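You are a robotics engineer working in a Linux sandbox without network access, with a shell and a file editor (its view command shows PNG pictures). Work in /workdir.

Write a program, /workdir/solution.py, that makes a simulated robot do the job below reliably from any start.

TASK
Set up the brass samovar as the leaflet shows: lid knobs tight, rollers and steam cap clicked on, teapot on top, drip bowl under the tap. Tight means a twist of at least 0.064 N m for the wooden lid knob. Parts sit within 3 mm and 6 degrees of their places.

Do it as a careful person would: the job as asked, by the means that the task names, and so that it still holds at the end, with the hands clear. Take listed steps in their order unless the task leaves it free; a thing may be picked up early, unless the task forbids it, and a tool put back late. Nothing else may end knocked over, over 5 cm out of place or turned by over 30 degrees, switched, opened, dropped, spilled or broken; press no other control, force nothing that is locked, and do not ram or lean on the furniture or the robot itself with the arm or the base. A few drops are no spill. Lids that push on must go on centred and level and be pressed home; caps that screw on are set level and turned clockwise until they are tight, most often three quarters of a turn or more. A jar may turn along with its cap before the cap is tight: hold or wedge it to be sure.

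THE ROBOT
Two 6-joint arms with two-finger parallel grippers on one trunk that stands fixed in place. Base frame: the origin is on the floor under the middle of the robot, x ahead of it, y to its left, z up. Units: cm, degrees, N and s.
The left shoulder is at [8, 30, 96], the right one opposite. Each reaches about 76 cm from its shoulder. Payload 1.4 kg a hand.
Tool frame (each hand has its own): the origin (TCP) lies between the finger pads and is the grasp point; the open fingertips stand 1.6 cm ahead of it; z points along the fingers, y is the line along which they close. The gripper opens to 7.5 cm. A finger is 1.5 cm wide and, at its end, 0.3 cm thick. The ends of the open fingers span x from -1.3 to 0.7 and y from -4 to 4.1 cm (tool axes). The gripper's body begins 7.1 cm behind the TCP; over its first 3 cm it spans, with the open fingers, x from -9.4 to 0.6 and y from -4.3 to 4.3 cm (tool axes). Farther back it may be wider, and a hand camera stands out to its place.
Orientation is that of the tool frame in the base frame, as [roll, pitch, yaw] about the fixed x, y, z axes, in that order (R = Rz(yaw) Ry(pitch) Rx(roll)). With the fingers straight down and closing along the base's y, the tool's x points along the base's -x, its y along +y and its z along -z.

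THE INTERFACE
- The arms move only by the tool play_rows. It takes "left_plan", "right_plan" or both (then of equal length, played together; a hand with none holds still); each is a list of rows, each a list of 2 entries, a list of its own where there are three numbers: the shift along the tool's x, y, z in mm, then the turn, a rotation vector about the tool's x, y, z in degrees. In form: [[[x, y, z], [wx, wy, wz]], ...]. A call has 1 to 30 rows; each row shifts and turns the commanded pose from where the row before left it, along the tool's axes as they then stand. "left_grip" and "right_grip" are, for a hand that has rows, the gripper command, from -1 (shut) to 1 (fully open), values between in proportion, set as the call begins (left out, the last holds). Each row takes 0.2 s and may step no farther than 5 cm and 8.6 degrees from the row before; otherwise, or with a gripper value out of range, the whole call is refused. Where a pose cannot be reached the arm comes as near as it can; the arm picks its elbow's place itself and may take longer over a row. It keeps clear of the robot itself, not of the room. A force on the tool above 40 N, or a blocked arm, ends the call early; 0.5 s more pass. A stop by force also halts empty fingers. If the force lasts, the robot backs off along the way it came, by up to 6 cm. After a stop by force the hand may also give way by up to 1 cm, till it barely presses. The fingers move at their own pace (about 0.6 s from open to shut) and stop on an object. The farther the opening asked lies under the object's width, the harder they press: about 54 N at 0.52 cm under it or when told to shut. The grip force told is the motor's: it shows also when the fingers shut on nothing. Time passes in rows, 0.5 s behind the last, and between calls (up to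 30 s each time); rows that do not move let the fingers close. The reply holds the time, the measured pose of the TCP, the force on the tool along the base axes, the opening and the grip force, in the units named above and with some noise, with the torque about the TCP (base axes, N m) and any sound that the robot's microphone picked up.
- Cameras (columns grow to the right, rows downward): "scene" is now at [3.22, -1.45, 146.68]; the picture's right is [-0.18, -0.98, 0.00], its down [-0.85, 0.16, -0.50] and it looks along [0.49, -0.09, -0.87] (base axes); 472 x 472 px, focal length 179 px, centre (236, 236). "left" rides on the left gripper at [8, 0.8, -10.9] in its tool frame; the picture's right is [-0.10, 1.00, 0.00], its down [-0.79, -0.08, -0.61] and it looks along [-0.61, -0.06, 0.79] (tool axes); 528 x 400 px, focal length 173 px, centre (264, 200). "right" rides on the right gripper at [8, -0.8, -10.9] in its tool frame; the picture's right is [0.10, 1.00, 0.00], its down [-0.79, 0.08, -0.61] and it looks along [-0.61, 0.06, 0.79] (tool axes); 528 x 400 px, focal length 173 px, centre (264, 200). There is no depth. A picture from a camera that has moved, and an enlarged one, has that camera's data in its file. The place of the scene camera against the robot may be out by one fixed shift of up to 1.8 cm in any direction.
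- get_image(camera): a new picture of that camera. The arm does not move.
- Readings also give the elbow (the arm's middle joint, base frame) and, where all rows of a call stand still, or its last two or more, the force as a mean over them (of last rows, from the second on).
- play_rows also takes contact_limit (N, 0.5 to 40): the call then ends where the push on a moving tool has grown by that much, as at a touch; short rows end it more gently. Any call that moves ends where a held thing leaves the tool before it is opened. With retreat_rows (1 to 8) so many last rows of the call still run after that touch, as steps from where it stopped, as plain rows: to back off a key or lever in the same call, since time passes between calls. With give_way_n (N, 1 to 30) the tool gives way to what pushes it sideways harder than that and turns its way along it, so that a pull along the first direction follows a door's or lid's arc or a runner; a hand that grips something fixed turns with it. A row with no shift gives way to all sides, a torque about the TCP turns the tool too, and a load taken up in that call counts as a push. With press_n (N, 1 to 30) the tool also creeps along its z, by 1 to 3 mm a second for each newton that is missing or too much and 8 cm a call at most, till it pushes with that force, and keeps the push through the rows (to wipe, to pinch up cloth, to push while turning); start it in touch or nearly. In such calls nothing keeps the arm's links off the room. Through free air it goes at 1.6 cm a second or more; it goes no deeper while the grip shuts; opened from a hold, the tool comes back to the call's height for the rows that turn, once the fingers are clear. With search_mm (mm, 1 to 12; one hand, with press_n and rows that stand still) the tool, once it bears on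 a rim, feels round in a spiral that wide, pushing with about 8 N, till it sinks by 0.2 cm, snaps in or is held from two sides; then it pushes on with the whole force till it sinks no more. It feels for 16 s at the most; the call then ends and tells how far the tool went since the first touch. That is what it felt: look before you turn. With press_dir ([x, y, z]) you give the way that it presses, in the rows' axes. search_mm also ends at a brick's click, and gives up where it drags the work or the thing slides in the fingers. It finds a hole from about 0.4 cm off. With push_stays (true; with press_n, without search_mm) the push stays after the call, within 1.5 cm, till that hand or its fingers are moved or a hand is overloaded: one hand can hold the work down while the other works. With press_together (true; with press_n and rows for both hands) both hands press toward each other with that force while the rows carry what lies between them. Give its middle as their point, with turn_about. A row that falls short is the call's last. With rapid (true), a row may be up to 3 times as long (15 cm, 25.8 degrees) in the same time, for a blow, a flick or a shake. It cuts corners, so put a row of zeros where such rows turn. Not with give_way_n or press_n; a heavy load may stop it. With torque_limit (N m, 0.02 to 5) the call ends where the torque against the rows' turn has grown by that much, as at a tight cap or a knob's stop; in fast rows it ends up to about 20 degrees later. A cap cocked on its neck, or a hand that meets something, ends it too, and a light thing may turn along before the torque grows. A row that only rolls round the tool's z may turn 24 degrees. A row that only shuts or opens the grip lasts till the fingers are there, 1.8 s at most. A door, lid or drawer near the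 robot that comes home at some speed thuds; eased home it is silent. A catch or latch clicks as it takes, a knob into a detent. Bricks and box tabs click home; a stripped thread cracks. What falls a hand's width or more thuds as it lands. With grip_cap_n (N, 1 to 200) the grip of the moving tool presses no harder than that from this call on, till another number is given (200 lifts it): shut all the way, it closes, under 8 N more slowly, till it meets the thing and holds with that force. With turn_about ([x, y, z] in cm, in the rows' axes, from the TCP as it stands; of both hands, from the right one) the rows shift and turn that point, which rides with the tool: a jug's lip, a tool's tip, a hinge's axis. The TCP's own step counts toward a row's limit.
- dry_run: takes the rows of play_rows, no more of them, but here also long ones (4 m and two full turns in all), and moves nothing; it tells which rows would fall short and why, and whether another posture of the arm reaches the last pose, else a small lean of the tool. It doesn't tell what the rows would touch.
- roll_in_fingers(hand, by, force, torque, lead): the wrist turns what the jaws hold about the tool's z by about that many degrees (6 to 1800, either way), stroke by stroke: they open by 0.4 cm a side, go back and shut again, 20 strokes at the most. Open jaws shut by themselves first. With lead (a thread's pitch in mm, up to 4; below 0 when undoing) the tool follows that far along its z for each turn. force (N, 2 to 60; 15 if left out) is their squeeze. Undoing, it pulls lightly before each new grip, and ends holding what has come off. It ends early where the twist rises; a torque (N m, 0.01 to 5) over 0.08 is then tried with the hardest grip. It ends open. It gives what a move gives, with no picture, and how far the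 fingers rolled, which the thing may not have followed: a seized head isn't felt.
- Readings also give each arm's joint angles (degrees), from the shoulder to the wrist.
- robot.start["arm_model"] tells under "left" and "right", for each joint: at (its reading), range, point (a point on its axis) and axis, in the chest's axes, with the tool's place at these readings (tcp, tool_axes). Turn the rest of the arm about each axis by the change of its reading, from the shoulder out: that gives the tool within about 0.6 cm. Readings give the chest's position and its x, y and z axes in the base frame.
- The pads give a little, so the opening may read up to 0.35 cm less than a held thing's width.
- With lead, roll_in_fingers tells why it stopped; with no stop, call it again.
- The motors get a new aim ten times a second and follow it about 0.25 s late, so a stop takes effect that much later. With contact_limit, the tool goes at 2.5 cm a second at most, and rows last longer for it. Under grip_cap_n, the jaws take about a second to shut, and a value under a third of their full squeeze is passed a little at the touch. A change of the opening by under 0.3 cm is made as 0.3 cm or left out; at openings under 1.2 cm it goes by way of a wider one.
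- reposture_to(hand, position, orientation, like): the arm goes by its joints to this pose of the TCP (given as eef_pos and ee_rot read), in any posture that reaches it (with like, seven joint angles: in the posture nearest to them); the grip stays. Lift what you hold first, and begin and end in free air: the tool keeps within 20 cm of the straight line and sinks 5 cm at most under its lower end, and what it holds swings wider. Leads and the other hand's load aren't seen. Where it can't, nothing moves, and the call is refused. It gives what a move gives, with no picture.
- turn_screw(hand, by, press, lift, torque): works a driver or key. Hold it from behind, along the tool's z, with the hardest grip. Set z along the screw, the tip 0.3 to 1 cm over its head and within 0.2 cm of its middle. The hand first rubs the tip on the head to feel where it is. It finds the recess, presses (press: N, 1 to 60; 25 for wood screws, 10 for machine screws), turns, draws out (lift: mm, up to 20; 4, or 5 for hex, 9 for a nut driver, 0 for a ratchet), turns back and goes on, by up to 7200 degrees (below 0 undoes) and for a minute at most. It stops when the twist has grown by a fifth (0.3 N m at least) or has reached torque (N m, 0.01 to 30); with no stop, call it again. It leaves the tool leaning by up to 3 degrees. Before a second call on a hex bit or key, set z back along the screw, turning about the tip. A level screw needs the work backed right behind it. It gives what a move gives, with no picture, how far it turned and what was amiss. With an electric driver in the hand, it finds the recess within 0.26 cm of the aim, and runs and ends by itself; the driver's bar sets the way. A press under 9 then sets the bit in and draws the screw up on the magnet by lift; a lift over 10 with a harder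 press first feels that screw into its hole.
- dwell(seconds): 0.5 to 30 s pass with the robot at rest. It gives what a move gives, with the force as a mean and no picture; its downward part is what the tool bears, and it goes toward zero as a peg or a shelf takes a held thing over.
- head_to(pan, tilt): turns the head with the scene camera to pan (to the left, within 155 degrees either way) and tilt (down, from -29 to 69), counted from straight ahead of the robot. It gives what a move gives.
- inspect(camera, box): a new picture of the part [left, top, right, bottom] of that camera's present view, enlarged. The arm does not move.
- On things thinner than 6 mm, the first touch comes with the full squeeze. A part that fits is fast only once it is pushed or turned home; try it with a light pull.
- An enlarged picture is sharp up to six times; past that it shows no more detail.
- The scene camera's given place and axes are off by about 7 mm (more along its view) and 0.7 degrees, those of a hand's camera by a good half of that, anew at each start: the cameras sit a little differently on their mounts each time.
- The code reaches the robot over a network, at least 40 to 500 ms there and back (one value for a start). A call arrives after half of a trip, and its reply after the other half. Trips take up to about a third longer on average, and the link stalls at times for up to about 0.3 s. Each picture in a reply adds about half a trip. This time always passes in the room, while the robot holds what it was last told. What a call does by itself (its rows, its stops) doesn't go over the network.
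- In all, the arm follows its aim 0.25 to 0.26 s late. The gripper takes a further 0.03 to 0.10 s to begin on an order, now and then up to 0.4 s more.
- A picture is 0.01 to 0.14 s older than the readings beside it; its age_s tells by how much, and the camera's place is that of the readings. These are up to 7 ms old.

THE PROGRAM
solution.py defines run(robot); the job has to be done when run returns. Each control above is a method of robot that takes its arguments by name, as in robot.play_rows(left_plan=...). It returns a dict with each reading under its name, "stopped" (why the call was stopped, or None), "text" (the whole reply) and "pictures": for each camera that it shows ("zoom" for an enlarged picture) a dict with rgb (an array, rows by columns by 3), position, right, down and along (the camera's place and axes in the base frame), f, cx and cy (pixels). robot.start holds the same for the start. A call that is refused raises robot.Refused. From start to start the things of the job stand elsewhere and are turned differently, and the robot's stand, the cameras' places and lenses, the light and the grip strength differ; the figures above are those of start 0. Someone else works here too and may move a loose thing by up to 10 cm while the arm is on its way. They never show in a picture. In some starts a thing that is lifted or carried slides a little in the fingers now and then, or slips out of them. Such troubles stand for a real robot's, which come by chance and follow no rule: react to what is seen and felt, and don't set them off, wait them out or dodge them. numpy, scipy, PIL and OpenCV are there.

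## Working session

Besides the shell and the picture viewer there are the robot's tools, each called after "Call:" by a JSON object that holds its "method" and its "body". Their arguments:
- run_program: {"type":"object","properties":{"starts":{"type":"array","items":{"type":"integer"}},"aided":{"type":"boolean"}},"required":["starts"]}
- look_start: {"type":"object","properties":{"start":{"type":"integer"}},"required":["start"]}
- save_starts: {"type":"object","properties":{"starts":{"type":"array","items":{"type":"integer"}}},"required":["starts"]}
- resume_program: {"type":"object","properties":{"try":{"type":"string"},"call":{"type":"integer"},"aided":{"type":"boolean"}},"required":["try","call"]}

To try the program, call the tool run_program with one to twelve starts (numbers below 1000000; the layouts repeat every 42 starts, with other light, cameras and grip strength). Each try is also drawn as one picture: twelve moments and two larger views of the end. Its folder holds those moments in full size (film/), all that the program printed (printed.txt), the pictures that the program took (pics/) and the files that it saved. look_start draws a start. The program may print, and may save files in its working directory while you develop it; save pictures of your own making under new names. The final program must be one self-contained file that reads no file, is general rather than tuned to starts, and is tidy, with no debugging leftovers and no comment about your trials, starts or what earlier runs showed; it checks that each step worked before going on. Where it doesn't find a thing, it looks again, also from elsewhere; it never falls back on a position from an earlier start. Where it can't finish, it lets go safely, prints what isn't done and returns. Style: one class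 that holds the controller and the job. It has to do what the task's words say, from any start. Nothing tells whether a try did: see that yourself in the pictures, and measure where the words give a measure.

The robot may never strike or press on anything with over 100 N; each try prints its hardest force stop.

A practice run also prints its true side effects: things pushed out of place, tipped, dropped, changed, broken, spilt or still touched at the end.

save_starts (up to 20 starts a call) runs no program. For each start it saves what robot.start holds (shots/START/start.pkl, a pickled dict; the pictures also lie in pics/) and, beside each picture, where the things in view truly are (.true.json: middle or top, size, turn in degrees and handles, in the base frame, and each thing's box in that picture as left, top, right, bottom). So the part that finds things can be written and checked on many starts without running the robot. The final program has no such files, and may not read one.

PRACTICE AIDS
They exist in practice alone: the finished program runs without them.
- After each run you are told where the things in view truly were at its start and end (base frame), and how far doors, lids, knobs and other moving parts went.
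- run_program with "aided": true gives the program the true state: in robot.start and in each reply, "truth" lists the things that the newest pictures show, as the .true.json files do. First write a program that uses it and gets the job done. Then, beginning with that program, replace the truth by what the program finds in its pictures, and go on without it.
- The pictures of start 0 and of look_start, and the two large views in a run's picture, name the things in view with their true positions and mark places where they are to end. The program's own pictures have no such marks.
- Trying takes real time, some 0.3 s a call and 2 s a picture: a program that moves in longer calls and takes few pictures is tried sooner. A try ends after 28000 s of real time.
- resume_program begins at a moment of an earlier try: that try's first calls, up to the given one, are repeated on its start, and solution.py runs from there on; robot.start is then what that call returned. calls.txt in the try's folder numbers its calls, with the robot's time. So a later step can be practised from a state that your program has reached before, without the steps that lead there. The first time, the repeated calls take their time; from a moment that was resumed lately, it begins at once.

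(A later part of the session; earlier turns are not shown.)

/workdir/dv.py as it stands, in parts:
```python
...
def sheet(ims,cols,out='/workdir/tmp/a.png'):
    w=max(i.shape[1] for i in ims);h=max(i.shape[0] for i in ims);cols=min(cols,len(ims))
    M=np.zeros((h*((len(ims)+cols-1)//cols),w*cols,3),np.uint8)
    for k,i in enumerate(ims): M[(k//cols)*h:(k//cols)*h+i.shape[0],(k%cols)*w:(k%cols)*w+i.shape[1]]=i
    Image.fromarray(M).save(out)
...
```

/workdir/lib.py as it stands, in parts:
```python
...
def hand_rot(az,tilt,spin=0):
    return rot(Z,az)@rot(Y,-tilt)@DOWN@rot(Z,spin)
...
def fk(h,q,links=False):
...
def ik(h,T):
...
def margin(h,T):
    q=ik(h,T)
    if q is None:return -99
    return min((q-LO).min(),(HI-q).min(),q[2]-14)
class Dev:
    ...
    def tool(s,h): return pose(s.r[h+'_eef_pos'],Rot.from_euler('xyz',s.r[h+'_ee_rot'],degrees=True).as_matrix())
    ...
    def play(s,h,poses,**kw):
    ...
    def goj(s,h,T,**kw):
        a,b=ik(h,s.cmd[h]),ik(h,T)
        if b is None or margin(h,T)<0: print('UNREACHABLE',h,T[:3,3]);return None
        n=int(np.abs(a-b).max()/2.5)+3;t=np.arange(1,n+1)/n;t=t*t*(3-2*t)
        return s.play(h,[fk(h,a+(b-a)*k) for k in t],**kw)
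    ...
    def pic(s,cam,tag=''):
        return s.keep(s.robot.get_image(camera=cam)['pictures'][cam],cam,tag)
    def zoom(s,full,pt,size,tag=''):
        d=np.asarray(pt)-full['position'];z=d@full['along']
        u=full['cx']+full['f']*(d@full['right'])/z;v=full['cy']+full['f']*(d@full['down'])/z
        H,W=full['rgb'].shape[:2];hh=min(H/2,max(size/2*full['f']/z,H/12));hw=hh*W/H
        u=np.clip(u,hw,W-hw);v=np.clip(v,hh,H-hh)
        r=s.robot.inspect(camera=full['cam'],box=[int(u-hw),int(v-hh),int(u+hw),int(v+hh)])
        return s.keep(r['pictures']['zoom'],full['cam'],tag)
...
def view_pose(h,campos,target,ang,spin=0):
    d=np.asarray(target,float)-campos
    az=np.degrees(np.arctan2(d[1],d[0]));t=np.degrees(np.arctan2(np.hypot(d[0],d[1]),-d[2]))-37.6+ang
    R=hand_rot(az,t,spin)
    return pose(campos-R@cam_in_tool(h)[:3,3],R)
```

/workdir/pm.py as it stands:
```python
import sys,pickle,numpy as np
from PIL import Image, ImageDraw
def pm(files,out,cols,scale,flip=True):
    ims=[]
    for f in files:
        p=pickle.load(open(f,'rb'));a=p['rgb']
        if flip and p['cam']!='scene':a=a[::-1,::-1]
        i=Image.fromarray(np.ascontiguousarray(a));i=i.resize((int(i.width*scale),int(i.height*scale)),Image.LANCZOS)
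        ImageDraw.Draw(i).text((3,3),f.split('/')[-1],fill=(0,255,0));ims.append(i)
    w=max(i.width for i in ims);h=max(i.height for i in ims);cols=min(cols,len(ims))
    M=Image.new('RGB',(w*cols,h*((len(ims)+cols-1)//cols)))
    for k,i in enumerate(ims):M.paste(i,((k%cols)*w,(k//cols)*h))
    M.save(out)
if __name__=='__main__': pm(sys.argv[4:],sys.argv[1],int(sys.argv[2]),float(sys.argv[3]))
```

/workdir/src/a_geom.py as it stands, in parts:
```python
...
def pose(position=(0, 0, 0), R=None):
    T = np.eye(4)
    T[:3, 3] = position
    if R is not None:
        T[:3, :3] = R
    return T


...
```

View /workdir/tmp/a.png

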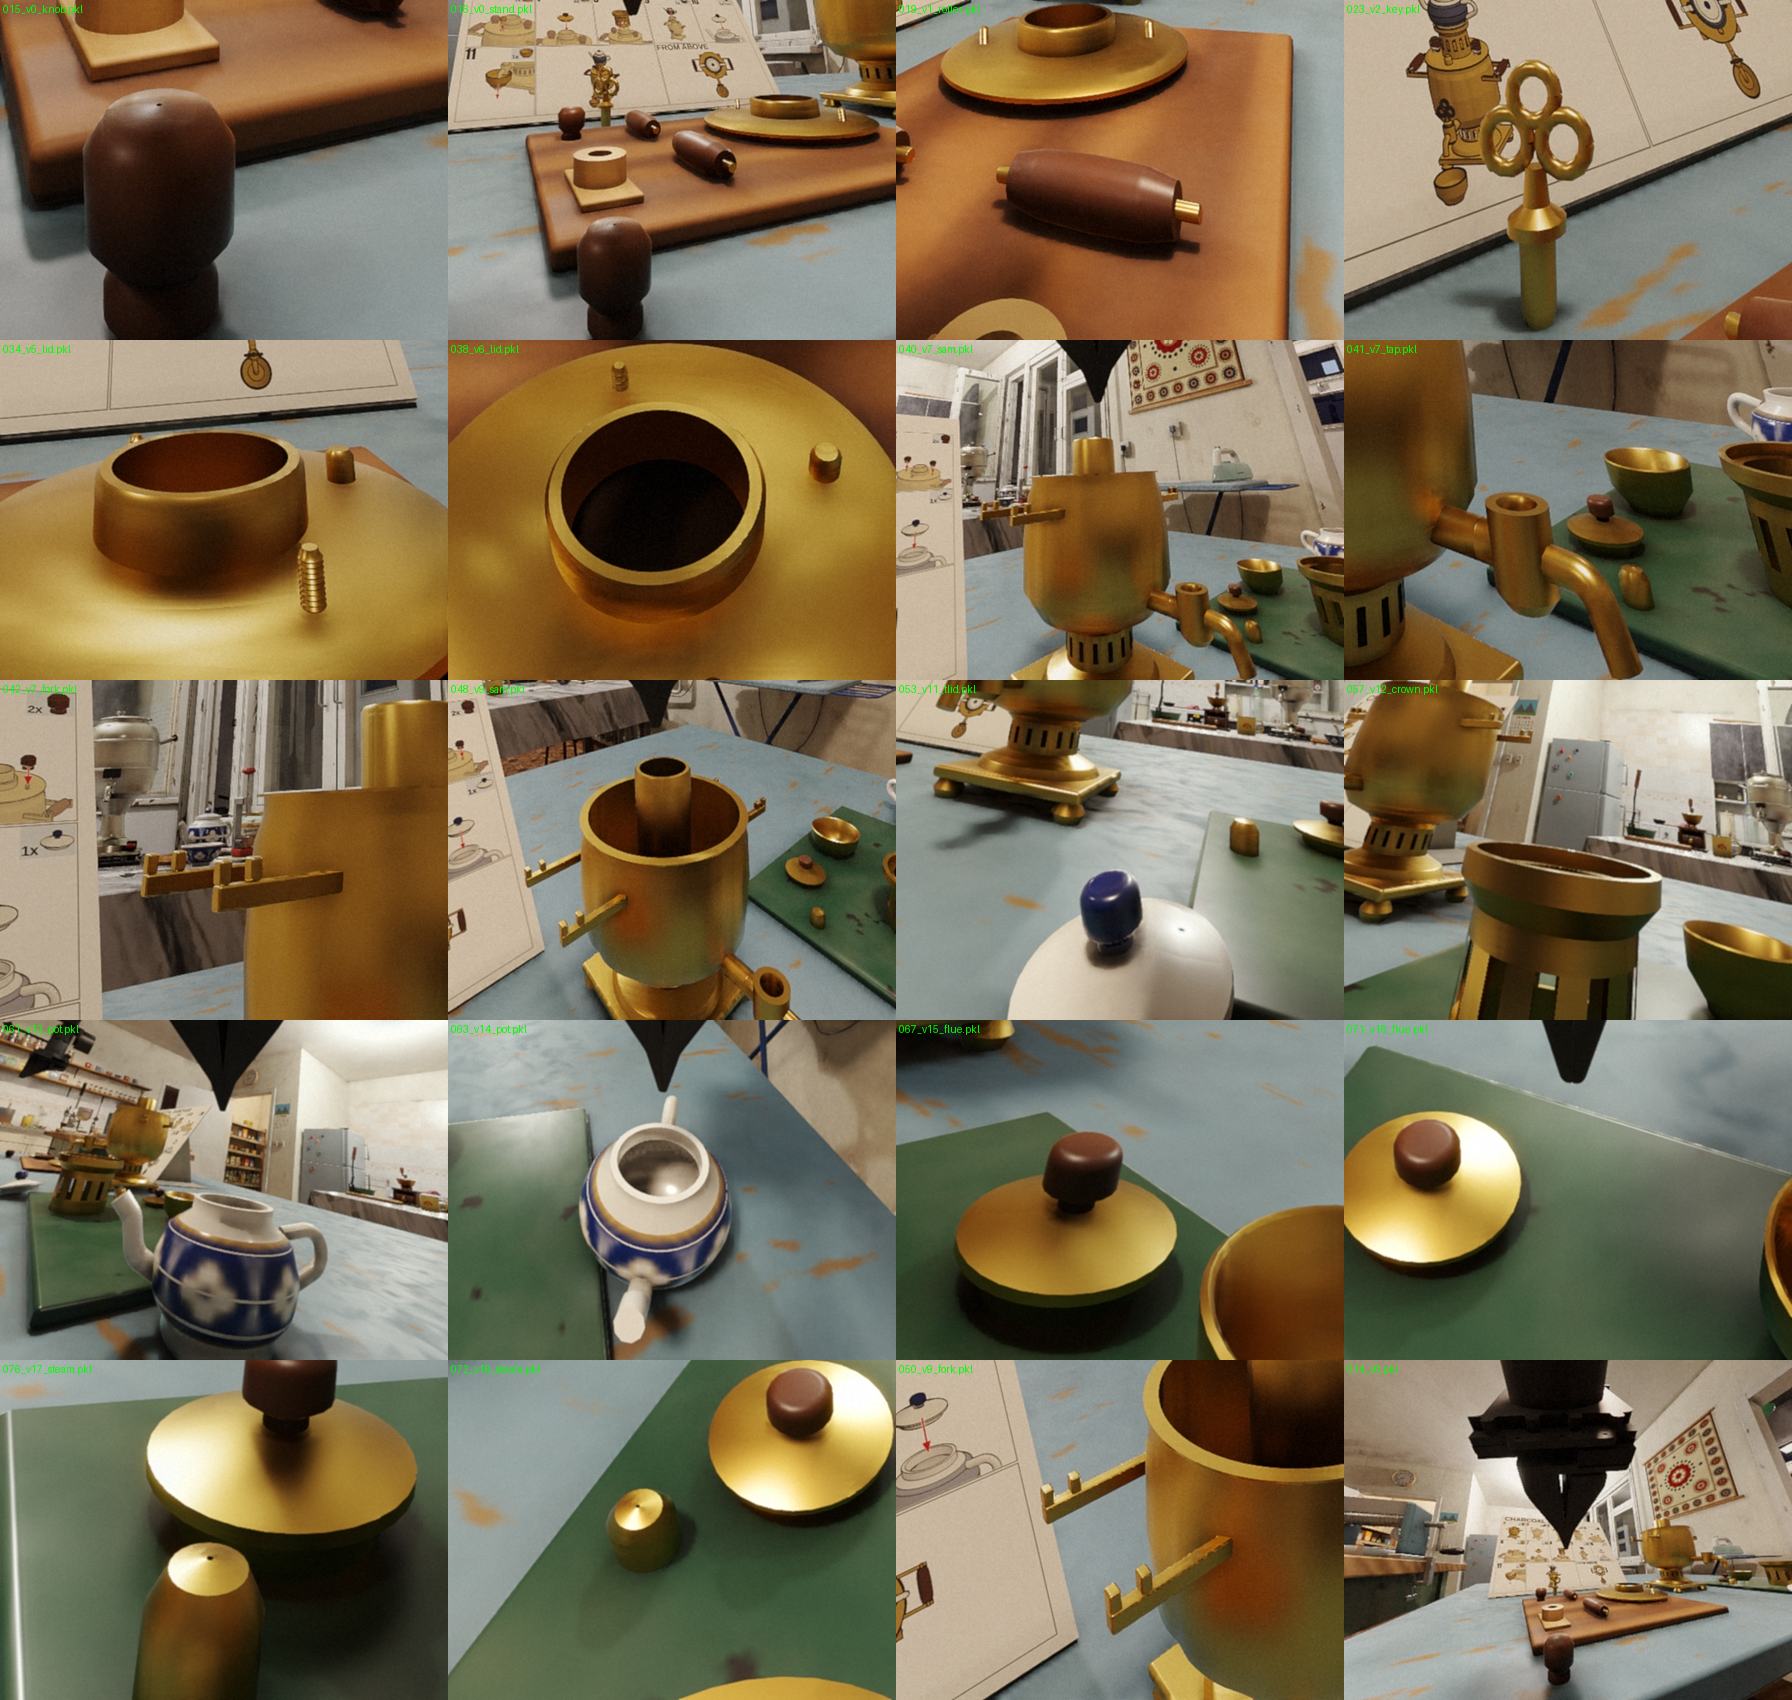

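View /workdir/tmp/b.png

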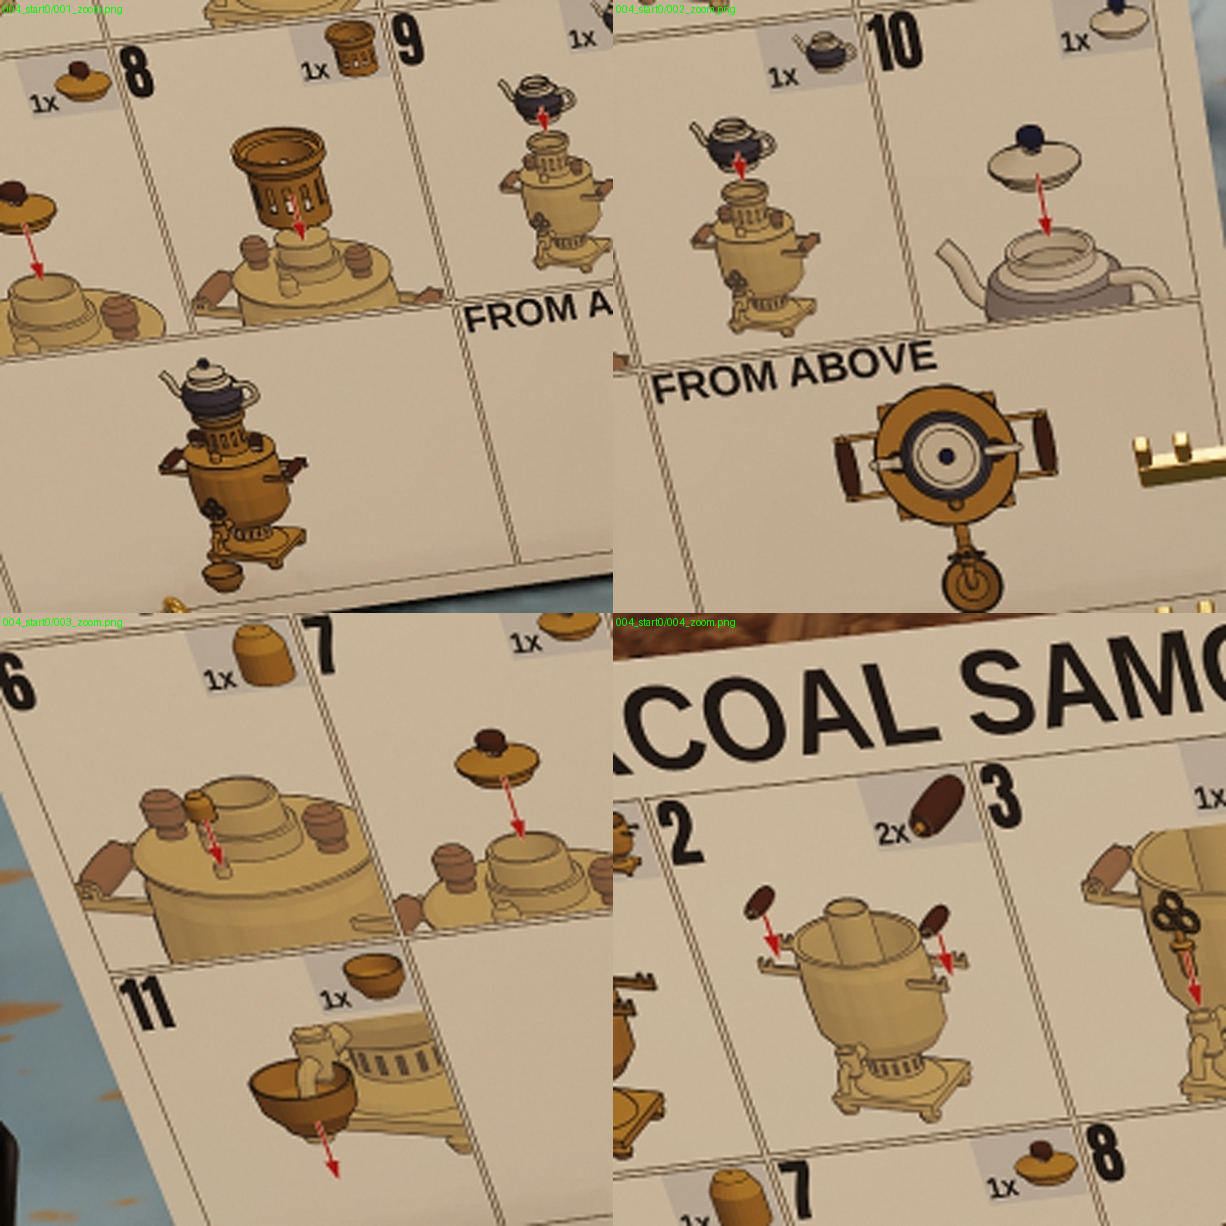

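```bash
cd /workdir; cat > solution.py <<'EOF'
import sys; sys.path.insert(0,'/workdir')
from views import *
def run(robot):
    d=Dev(robot)
    def rep(h,T):
        d.r=robot.reposture_to(hand=h,position=T[:3,3].tolist(),orientation=Rot.from_matrix(T[:3,:3]).as_euler('xyz',degrees=True).tolist());d.cmd[h]=T
        print(d.r['text'][:900]);print('rep',ik(h,T)-d.q(h))
    LOG=[]
    for h,T in (('left',pose((45,20,100),hand_rot(-30,35))),('right',pose((55,-25,100),hand_rot(20,45)))):
        rep(h,T);q0=ik(h,T);q=q0.copy()
        st=np.array([.12,.12,.12,.25,.25,.25])
        for s in [1]*12+[-1]*20+[1]*12:
            q=q+s*st;d.play(h,[fk(h,q)]);LOG.append((h,q.copy(),d.q(h),d.tool(h),d.r[h+'_contact_force']))
        for n,a in ((1,2),(1,-2),(3,4),(3,-4),(8,4),(8,-4),(2,8),(2,-8)):
            b=q+a*np.array([.5,.5,-.5,.5,.5,1]);d.play(h,[fk(h,q+(b-q)*(k+1)/n) for k in range(n)]);q=b
            e=q-d.q(h);d.play(h,[fk(h,q)]*2);print(h,n,a,e,q-d.q(h))
    pickle.dump(LOG,open('fric.pk','wb'))
    # gripper views
    d.goj('right',pose((25,-45,104),hand_rot(-30,20)))
    A=pose((32,4,96),hand_rot(0,0))
    d.goj('left',A)
    for g in (1,0,-.6,-1):
        d.play('left',[d.cmd['left']]*4,grip=g);f=d.pic('left','own')
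        w=d.r['left_grip_width'];print(g,w,d.r['left_finger_force'])
        M=d.tool('left')
        d.zoom(f,(M@[0,w/2,-.5,1])[:3],7,'own')
    V=view_pose('right',np.array([32,-19,100.]),(32,4,100),30);print(margin('right',V),V[:3,3])
    d.goj('right',V,grip=1)
    for sp,g in((0,-1),(45,1),(90,1),(90,-1),(-45,-1),(-90,1),(-90,-1)):
        T=pose(A[:3,3],hand_rot(sp,0))
        if d.goj('left',T,grip=g) is None: continue
        f=d.pic('right','oth');M=d.tool('left')
        d.zoom(f,(M@[-2,0,-6,1])[:3],24,'oth');d.zoom(f,(M@[-1,0,-1.5,1])[:3],10,'oth')
    d.goj('right',pose((25,-45,104),hand_rot(-30,20)))
    d.goj('left',pose((35,22,100),hand_rot(0,30)))
    V=view_pose('left',np.array([48,16,92.]),(70,13,81),22);print(margin('left',V),V[:3,3])
    d.goj('left',V,grip=1);f=d.pic('left','leaf')
    d.zoom(f,(70,12,80),16,'leaf');d.zoom(f,(70,22,80),16,'leaf')
EOF
python3 - <<'EOF'
import sys; sys.path.insert(0,'/workdir')
from views import *
for h,T in (('left',pose((45,20,100),hand_rot(-30,35))),('right',pose((55,-25,100),hand_rot(20,45))),('right',view_pose('right',np.array([32,-19,100.]),(32,4,100),30)),('left',view_pose('left',np.array([48,16,92.]),(70,13,81),22))):
    print(h,T[:3,3],margin(h,T),ik(h,T))
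for sp in (0,45,90,-45,-90): print(margin('left',pose((32,4,96),hand_rot(sp,0))))
EOF
```

```text
left [ 45.  20. 100.] 45.130184875432654 [ 11.73   7.1   96.41  42.87  79.64 -15.13]
right [ 55. -25. 100.] 57.14055368772424 [  2.86  19.01  86.43  30.86  77.97 -12.3 ]
right [ 31.19  -7.12 106.51] 15.216148467681464 [ 15.49 -15.82 131.08   1.29  17.22 -25.51]
left [61.25 13.38 90.66] 65.7945138119115 [18.49 38.89 79.79 13.77 97.95  7.22]
9.629445034658517
12.848205162032542
-11.718759371554881
8.01585891299385
9.629445034658517
```

```bash
cd /workdir; sed -i "s/np.array(\[32,-19,100.\]),(32,4,100),30/np.array([30,-24,99.]),(34,4,99),30/; s/A=pose((32,4,96)/A=pose((34,4,95)/; s/(90,1),(90,-1)/(70,1),(70,-1)/" solution.py; python3 - <<'EOF'
import sys; sys.path.insert(0,'/workdir')
from views import *
T=view_pose('right',np.array([30,-24,99.]),(34,4,99),30);print(T[:3,3],margin('right',T))
for sp in (0,45,70,-45,-90): print(margin('left',pose((34,4,95),hand_rot(sp,0))))
EOF
```

```text
[ 30.88 -12.12 105.51] 13.48051784244899
9.8078802678302
13.523936796689526
11.458758845043903
8.09643912972831
10.122895557514141
```

Call:
{"method": "run_program", "body": {"starts": [0]}}

```text
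start 0: the program ran to its end; ended at 208 s after 174 calls; force stops 0; side effects: none; picture: runs/007_start0/film.png
truly, at the start (base frame, cm): brass charcoal samovar middle [53.0, -8.0, 84.3], turned -90.0 degrees; brass ring lid middle [50.0, 13.3, 76.2], turned 20.0 degrees; brass tap key middle [62.8, 25.3, 77.0], turned -145.0 degrees; flue cap middle [53.9, -28.4, 76.2], turned 178.0 degrees; brass crown middle [42.7, -30.0, 78.0], turned 178.0 degrees; little blue teapot middle [46.1, -52.2, 77.5], turned -25.0 degrees; little teapot lid middle [37.2, -19.4, 75.9], turned -63.0 degrees; brass drip bowl middle [53.6, -36.2, 76.5], turned 178.0 degrees; wooden lid knob middle [54.7, 30.2, 76.2], turned 116.0 degrees; wooden handle roller middle [43.7, 24.7, 75.8], turned 90.0 degrees; wooden lid knob middle [35.8, 32.0, 75.2], turned -167.0 degrees; wooden handle roller middle [53.5, 24.7, 75.8], turned 90.0 degrees; small steam cap middle [50.0, -23.1, 75.7], turned 178.0 degrees; striped cutting board middle [48.5, 19.5, 75.3], turned 0.0 degrees; dark green enamel board middle [47.9, -34.8, 74.5], turned 178.0 degrees
truly, at the end (base frame, cm): brass charcoal samovar middle [53.0, -8.0, 84.3], turned -90.0 degrees; brass ring lid middle [50.0, 13.3, 76.2], turned 20.0 degrees; brass tap key middle [62.8, 25.3, 77.0], turned -145.0 degrees; flue cap middle [53.9, -28.4, 76.2], turned 178.0 degrees; brass crown middle [42.7, -30.0, 78.0], turned 178.0 degrees; little blue teapot middle [46.1, -52.2, 77.5], turned -25.0 degrees; little teapot lid middle [37.2, -19.4, 75.9], turned -63.0 degrees; brass drip bowl middle [53.6, -36.2, 76.5], turned 178.0 degrees; wooden handle roller middle [43.7, 24.7, 75.8], turned 90.0 degrees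; wooden lid knob middle [35.8, 32.0, 75.2], turned -167.0 degrees; wooden handle roller middle [53.5, 24.7, 75.8], turned 90.0 degrees; small steam cap middle [50.0, -23.1, 75.7], turned 178.0 degrees; samovar leaflet middle [76.4, 20.0, 87.3], turned -90.0 degrees; striped cutting board middle [48.5, 19.5, 75.3], turned 0.0 degrees; dark green enamel board middle [47.9, -34.8, 74.5], turned 178.0 degrees
: [-43.6, 3.1, 0.0, 90.8, 85.7, 90.6, -43.1]
right_elbow: [8.51, -32.39, 122.4]
chest position: [-0.0, 0.0, 96.0]
chest axes: [[1.0, 0.0, 0.0], [0.0, 1.0, 0.0], [0.0, 0.0, 1.0]]
head pan, tilt: [-10.5, 60.1]
rep [ 0.13  0.5   0.41 -0.13 -0.46 -0.33]
left 1 2 [ 0.21  0.58 -0.51  0.67  0.44  0.57] [ 0.21  0.58 -0.51  0.57  0.54  0.57]
left 1 -2 [-0.29 -0.32  0.39 -0.33 -0.36 -0.43] [-0.29 -0.42  0.39 -0.33 -0.36 -0.43]
left 3 4 [ 0.31  0.58 -0.71  0.47  0.64  0.57] [ 0.31  0.48 -0.51  0.47  0.54  0.57]
left 3 -4 [-0.09 -1.02  0.59 -0.63 -0.56 -0.53] [-0.09 -1.02  0.59 -0.63 -0.56 -0.53]
left 8 4 [ 0.21  0.78 -0.91  0.67  0.74  0.67] [ 0.21  0.78 -0.91  0.67  0.74  0.67]
left 8 -4 [-0.09 -0.82  0.49 -0.73 -0.56 -0.53] [-0.09 -0.82  0.49 -0.73 -0.56 -0.53]
left 2 8 [ 0.21  0.88 -0.91  0.67  0.34  0.37] [ 0.11  0.88 -0.91  0.67  0.44  0.37]
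left 2 -8 [-0.09 -0.72  0.19 -0.53 -0.46 -0.33] [-0.09 -0.72  0.19 -0.53 -0.56 -0.33]
time_s: 64.5
left_eef_pos: [44.35, 20.11, 98.77]
left_ee_rot: [-179.6, 31.8, 151.6]
left_contact_force: [1.5, -0.2, 0.2]
left_torque: [0.02, 0.02, 0.06]
left_grip_width: 7.5
left_finger_force: 0.1
left_joint angles: [12.3, 8.3, 0.0, 96.7, 44.4, 81.1, -13.8]
left_elbow: [11.7, 28.8, 122.09]
right_eef_pos: [54.59, -24.94, 100.13]
right_ee_rot: [-179.3, 44.5, -159.3]
right_contact_force: [-5.1, 0.1, -1.7]
right_torque: [-0.02, 0.05, 0.05]
right_grip_width: 7.5
right_finger_force: 0.2
right_joint angles: [3.1, 18.3, 0.0, 86.8, 31.5, 78.5, -12.7]
right_elbow: [16.31, -29.43, 121.1]
chest position: [-0.0, 0.01, 96.0]
chest axes: [[1.0, 0.0001, 0.0], [-0.0001, 1.0, 0.0], [0.0, 0.0, 1.0]]
head pan, tilt: [-10.5, 60.1]
rep [-0.24  0.71 -0.37 -0.64 -0.53  0.4 ]
right 1 2 [ 0.34  0.69 -0.69  0.86  0.57  0.2 ] [ 0.34  0.69 -0.69  0.86  0.67  0.2 ]
right 1 -2 [-0.36 -0.21  0.11  0.06 -0.13 -0.3 ] [-0.36 -0.31  0.11  0.06 -0.23 -0.3 ]
right 3 4 [ 0.44  0.49 -0.79  0.66  0.77  0.6 ] [ 0.44  0.49 -0.79  0.66  0.67  0.6 ]
right 3 -4 [-0.16 -1.31  0.81 -0.84 -0.33 -0.5 ] [-0.16 -1.31  0.81 -0.74 -0.43 -0.5 ]
right 8 4 [ 0.34  0.59 -0.89  0.66  0.67  0.4 ] [ 0.34  0.59 -0.89  0.66  0.67  0.4 ]
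right 8 -4 [-0.06 -1.31  1.01 -0.84 -0.23 -0.4 ] [-0.06 -1.31  1.01 -0.84 -0.23 -0.4 ]
right 2 8 [0.34 0.49 0.01 0.26 0.47 0.6 ] [0.24 0.49 0.01 0.16 0.57 0.6 ]
right 2 -8 [-0.36 -1.01  0.31 -0.54 -0.63 -0.3 ] [-0.36 -1.01  0.31 -0.54 -0.73 -0.4 ]
1 7.5 0.1
0 3.8 0.0
-0.6 1.49 0.0
-1 0.0 41.3
13.48051784244899 [ 30.88 -12.12 105.51]
65.7945138119115 [61.25 13.38 90.66]
```

```bash
cd /workdir; cat runs/007_start0/printed.txt | head -24; python3 - <<'EOF'
import pickle,numpy as np
from lib import *
import matplotlib; matplotlib.use('Agg')
import matplotlib.pyplot as plt
L=pickle.load(open('runs/007_start0/fric.pk','rb'))
fig,ax=plt.subplots(2,6,figsize=(18,6))
for i,h in enumerate(('left','right')):
    R=[l for l in L if l[0]==h];qc=np.array([l[1] for l in R]);qr=np.array([ik(h,l[3]) for l in R]);qq=np.array([l[2] for l in R])
    for j in range(6):
        ax[i,j].plot(qc[:,j],qr[:,j],'.-');ax[i,j].plot(qc[:,j],qq[:,j],'r.',ms=3);ax[i,j].plot(qc[:,j],qc[:,j],'k',lw=.5)
plt.tight_layout();plt.savefig('tmp/a.png',dpi=80)
EOF
```

```text
time_s: 1.1
left_eef_pos: [45.06, 20.16, 100.52]
left_ee_rot: [179.5, 35.6, 150.3]
left_contact_force: [1.6, 0.4, 2.0]
left_torque: [-0.03, 0.04, 0.03]
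left_grip_width: 7.5
left_finger_force: 0.1
left_joint angles: [11.6, 6.6, 0.0, 96.0, 43.0, 80.1, -14.8]
left_elbow: [10.92, 29.0, 122.18]
right_eef_pos: [22.09, -49.69, 102.66]
right_ee_rot: [-179.3, -0.1, 179.6]
right_contact_force: [0.2, 0.9, 0.2]
right_torque: [0.01, 0.02, 0.01]
right_grip_width: 7.5
right_finger_force: 0.0
right_joint angles: [-43.6, 3.1, 0.0, 90.8, 85.7, 90.6, -43.1]
right_elbow: [8.51, -32.39, 122.4]
chest position: [-0.0, 0.0, 96.0]
chest axes: [[1.0, 0.0, 0.0], [0.0, 1.0, 0.0], [0.0, 0.0, 1.0]]
head pan, tilt: [-10.5, 60.1]
rep [ 0.13  0.5   0.41 -0.13 -0.46 -0.33]
left 1 2 [ 0.21  0.58 -0.51  0.67  0.44  0.57] [ 0.21  0.58 -0.51  0.57  0.54  0.57]
left 1 -2 [-0.29 -0.32  0.39 -0.33 -0.36 -0.43] [-0.29 -0.42  0.39 -0.33 -0.36 -0.43]
left 3 4 [ 0.31  0.58 -0.71  0.47  0.64  0.57] [ 0.31  0.48 -0.51  0.47  0.54  0.57]Traceback (most recent call last):
  File "<stdin>", line 3, in <module>
ModuleNotFoundError: No module named 'matplotlib'
```

View /workdir/tmp/a.png

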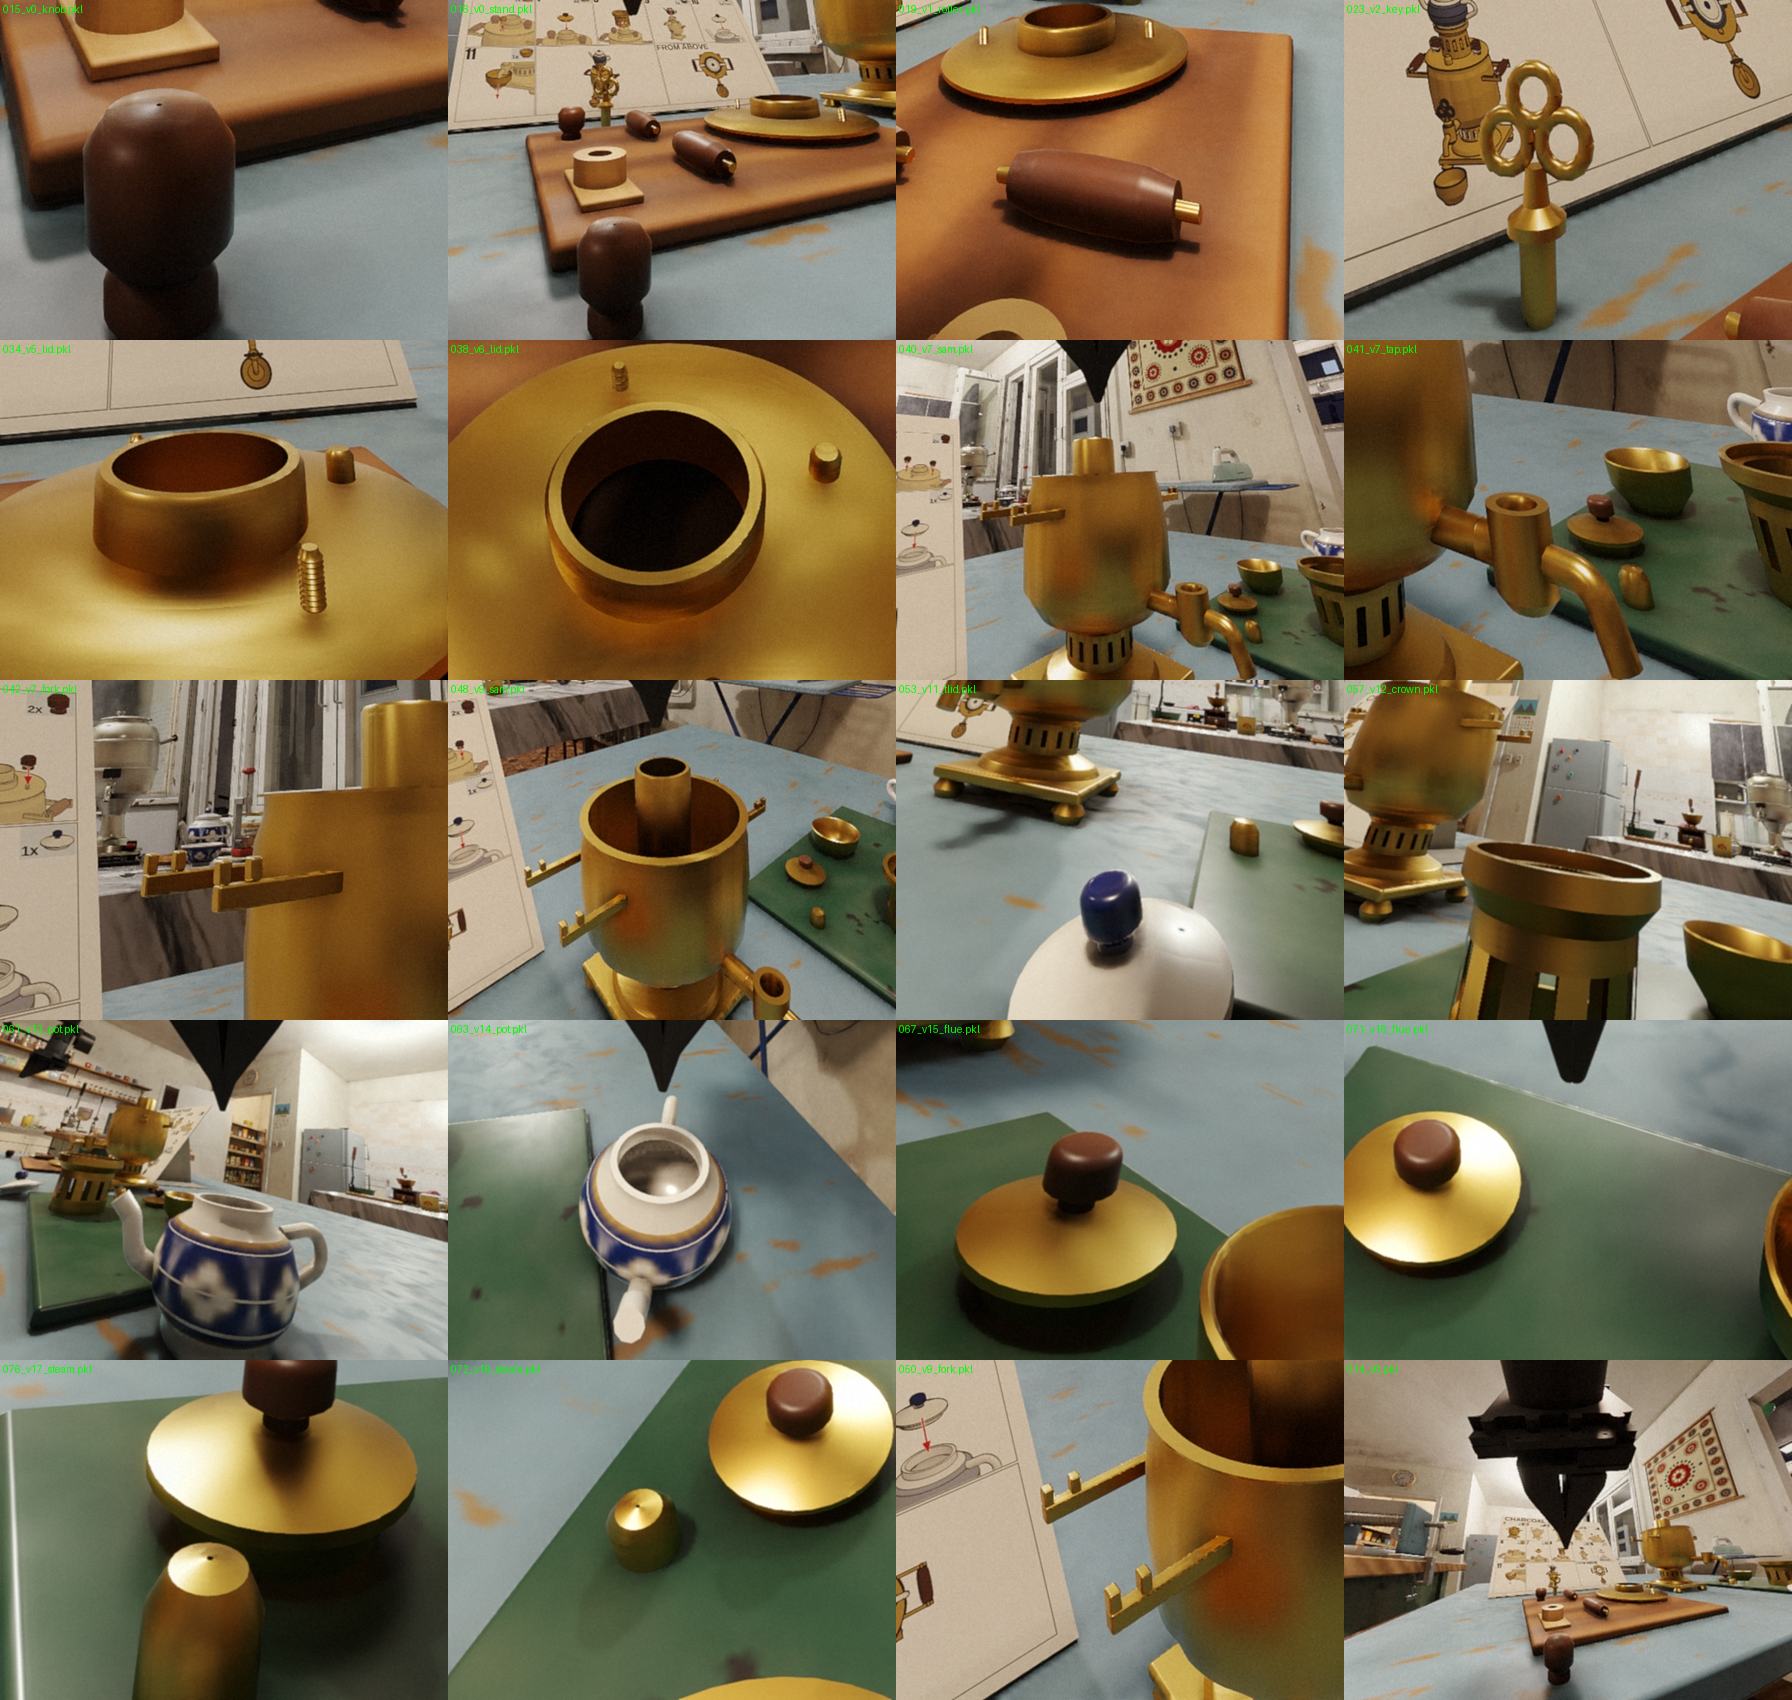

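```bash
cd /workdir; rm -f tmp/a.png; cat >> dv.py <<'EOF'
def plot(series,w=300,h=260,label=''):
    im=np.full((h,w,3),255,np.uint8);A=np.vstack([np.c_[x,y] for x,y in series]);lo,hi=A.min(0),A.max(0);sp=np.maximum(hi-lo,1e-6)
    for (x,y),c in zip(series,[(200,0,0),(0,0,200),(0,150,0),(0,0,0),(200,0,200),(0,160,160)]*3):
        P=((np.c_[x,y]-lo)/sp*[w-20,-(h-40)]+[10,h-10]).astype(np.int32);cv2.polylines(im,[P],False,c,1,cv2.LINE_AA)
        for p in P: cv2.circle(im,tuple(int(v) for v in p),2,c,-1)
    cv2.putText(im,f'{label} x{lo[0]:.2f}..{hi[0]:.2f}',(3,11),0,.38,(0,0,0));cv2.putText(im,f'y{lo[1]:.2f}..{hi[1]:.2f}',(3,24),0,.38,(0,0,0));return im
EOF
python3 - <<'EOF'
from dv import *
from lib import ik
L=pickle.load(open('runs/007_start0/fric.pk','rb'));ims=[]
for i,h in enumerate(('left','right')):
    R=[l for l in L if l[0]==h];qc=np.array([l[1] for l in R]);qr=np.array([ik(h,l[3]) for l in R])
    for j in range(6): ims.append(plot([(qc[:,j],qr[:,j]),(qc[:,j],qc[:,j])],260,230,f'{h}{j+1}'))
sheet(ims,6)
EOF
cd runs/007_start0; ls *.pkl | tr '\n' ' '; python3 /workdir/pm.py /workdir/tmp/b.png 4 0.8 000* 001* 003* 007* 009* 010* 012* 013* 015* 016* 018* 019* 024* 025* 027* 028*
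```

```text
000_own.pkl 001_own.pkl 002_own.pkl 003_own.pkl 004_own.pkl 005_own.pkl 006_own.pkl 007_own.pkl 008_oth.pkl 009_oth.pkl 010_oth.pkl 011_oth.pkl 012_oth.pkl 013_oth.pkl 014_oth.pkl 015_oth.pkl 016_oth.pkl 017_oth.pkl 018_oth.pkl 019_oth.pkl 020_oth.pkl 021_oth.pkl 022_oth.pkl 023_oth.pkl 024_oth.pkl 025_oth.pkl 026_oth.pkl 027_oth.pkl 028_oth.pkl 029_leaf.pkl 030_leaf.pkl 031_leaf.pkl 
```

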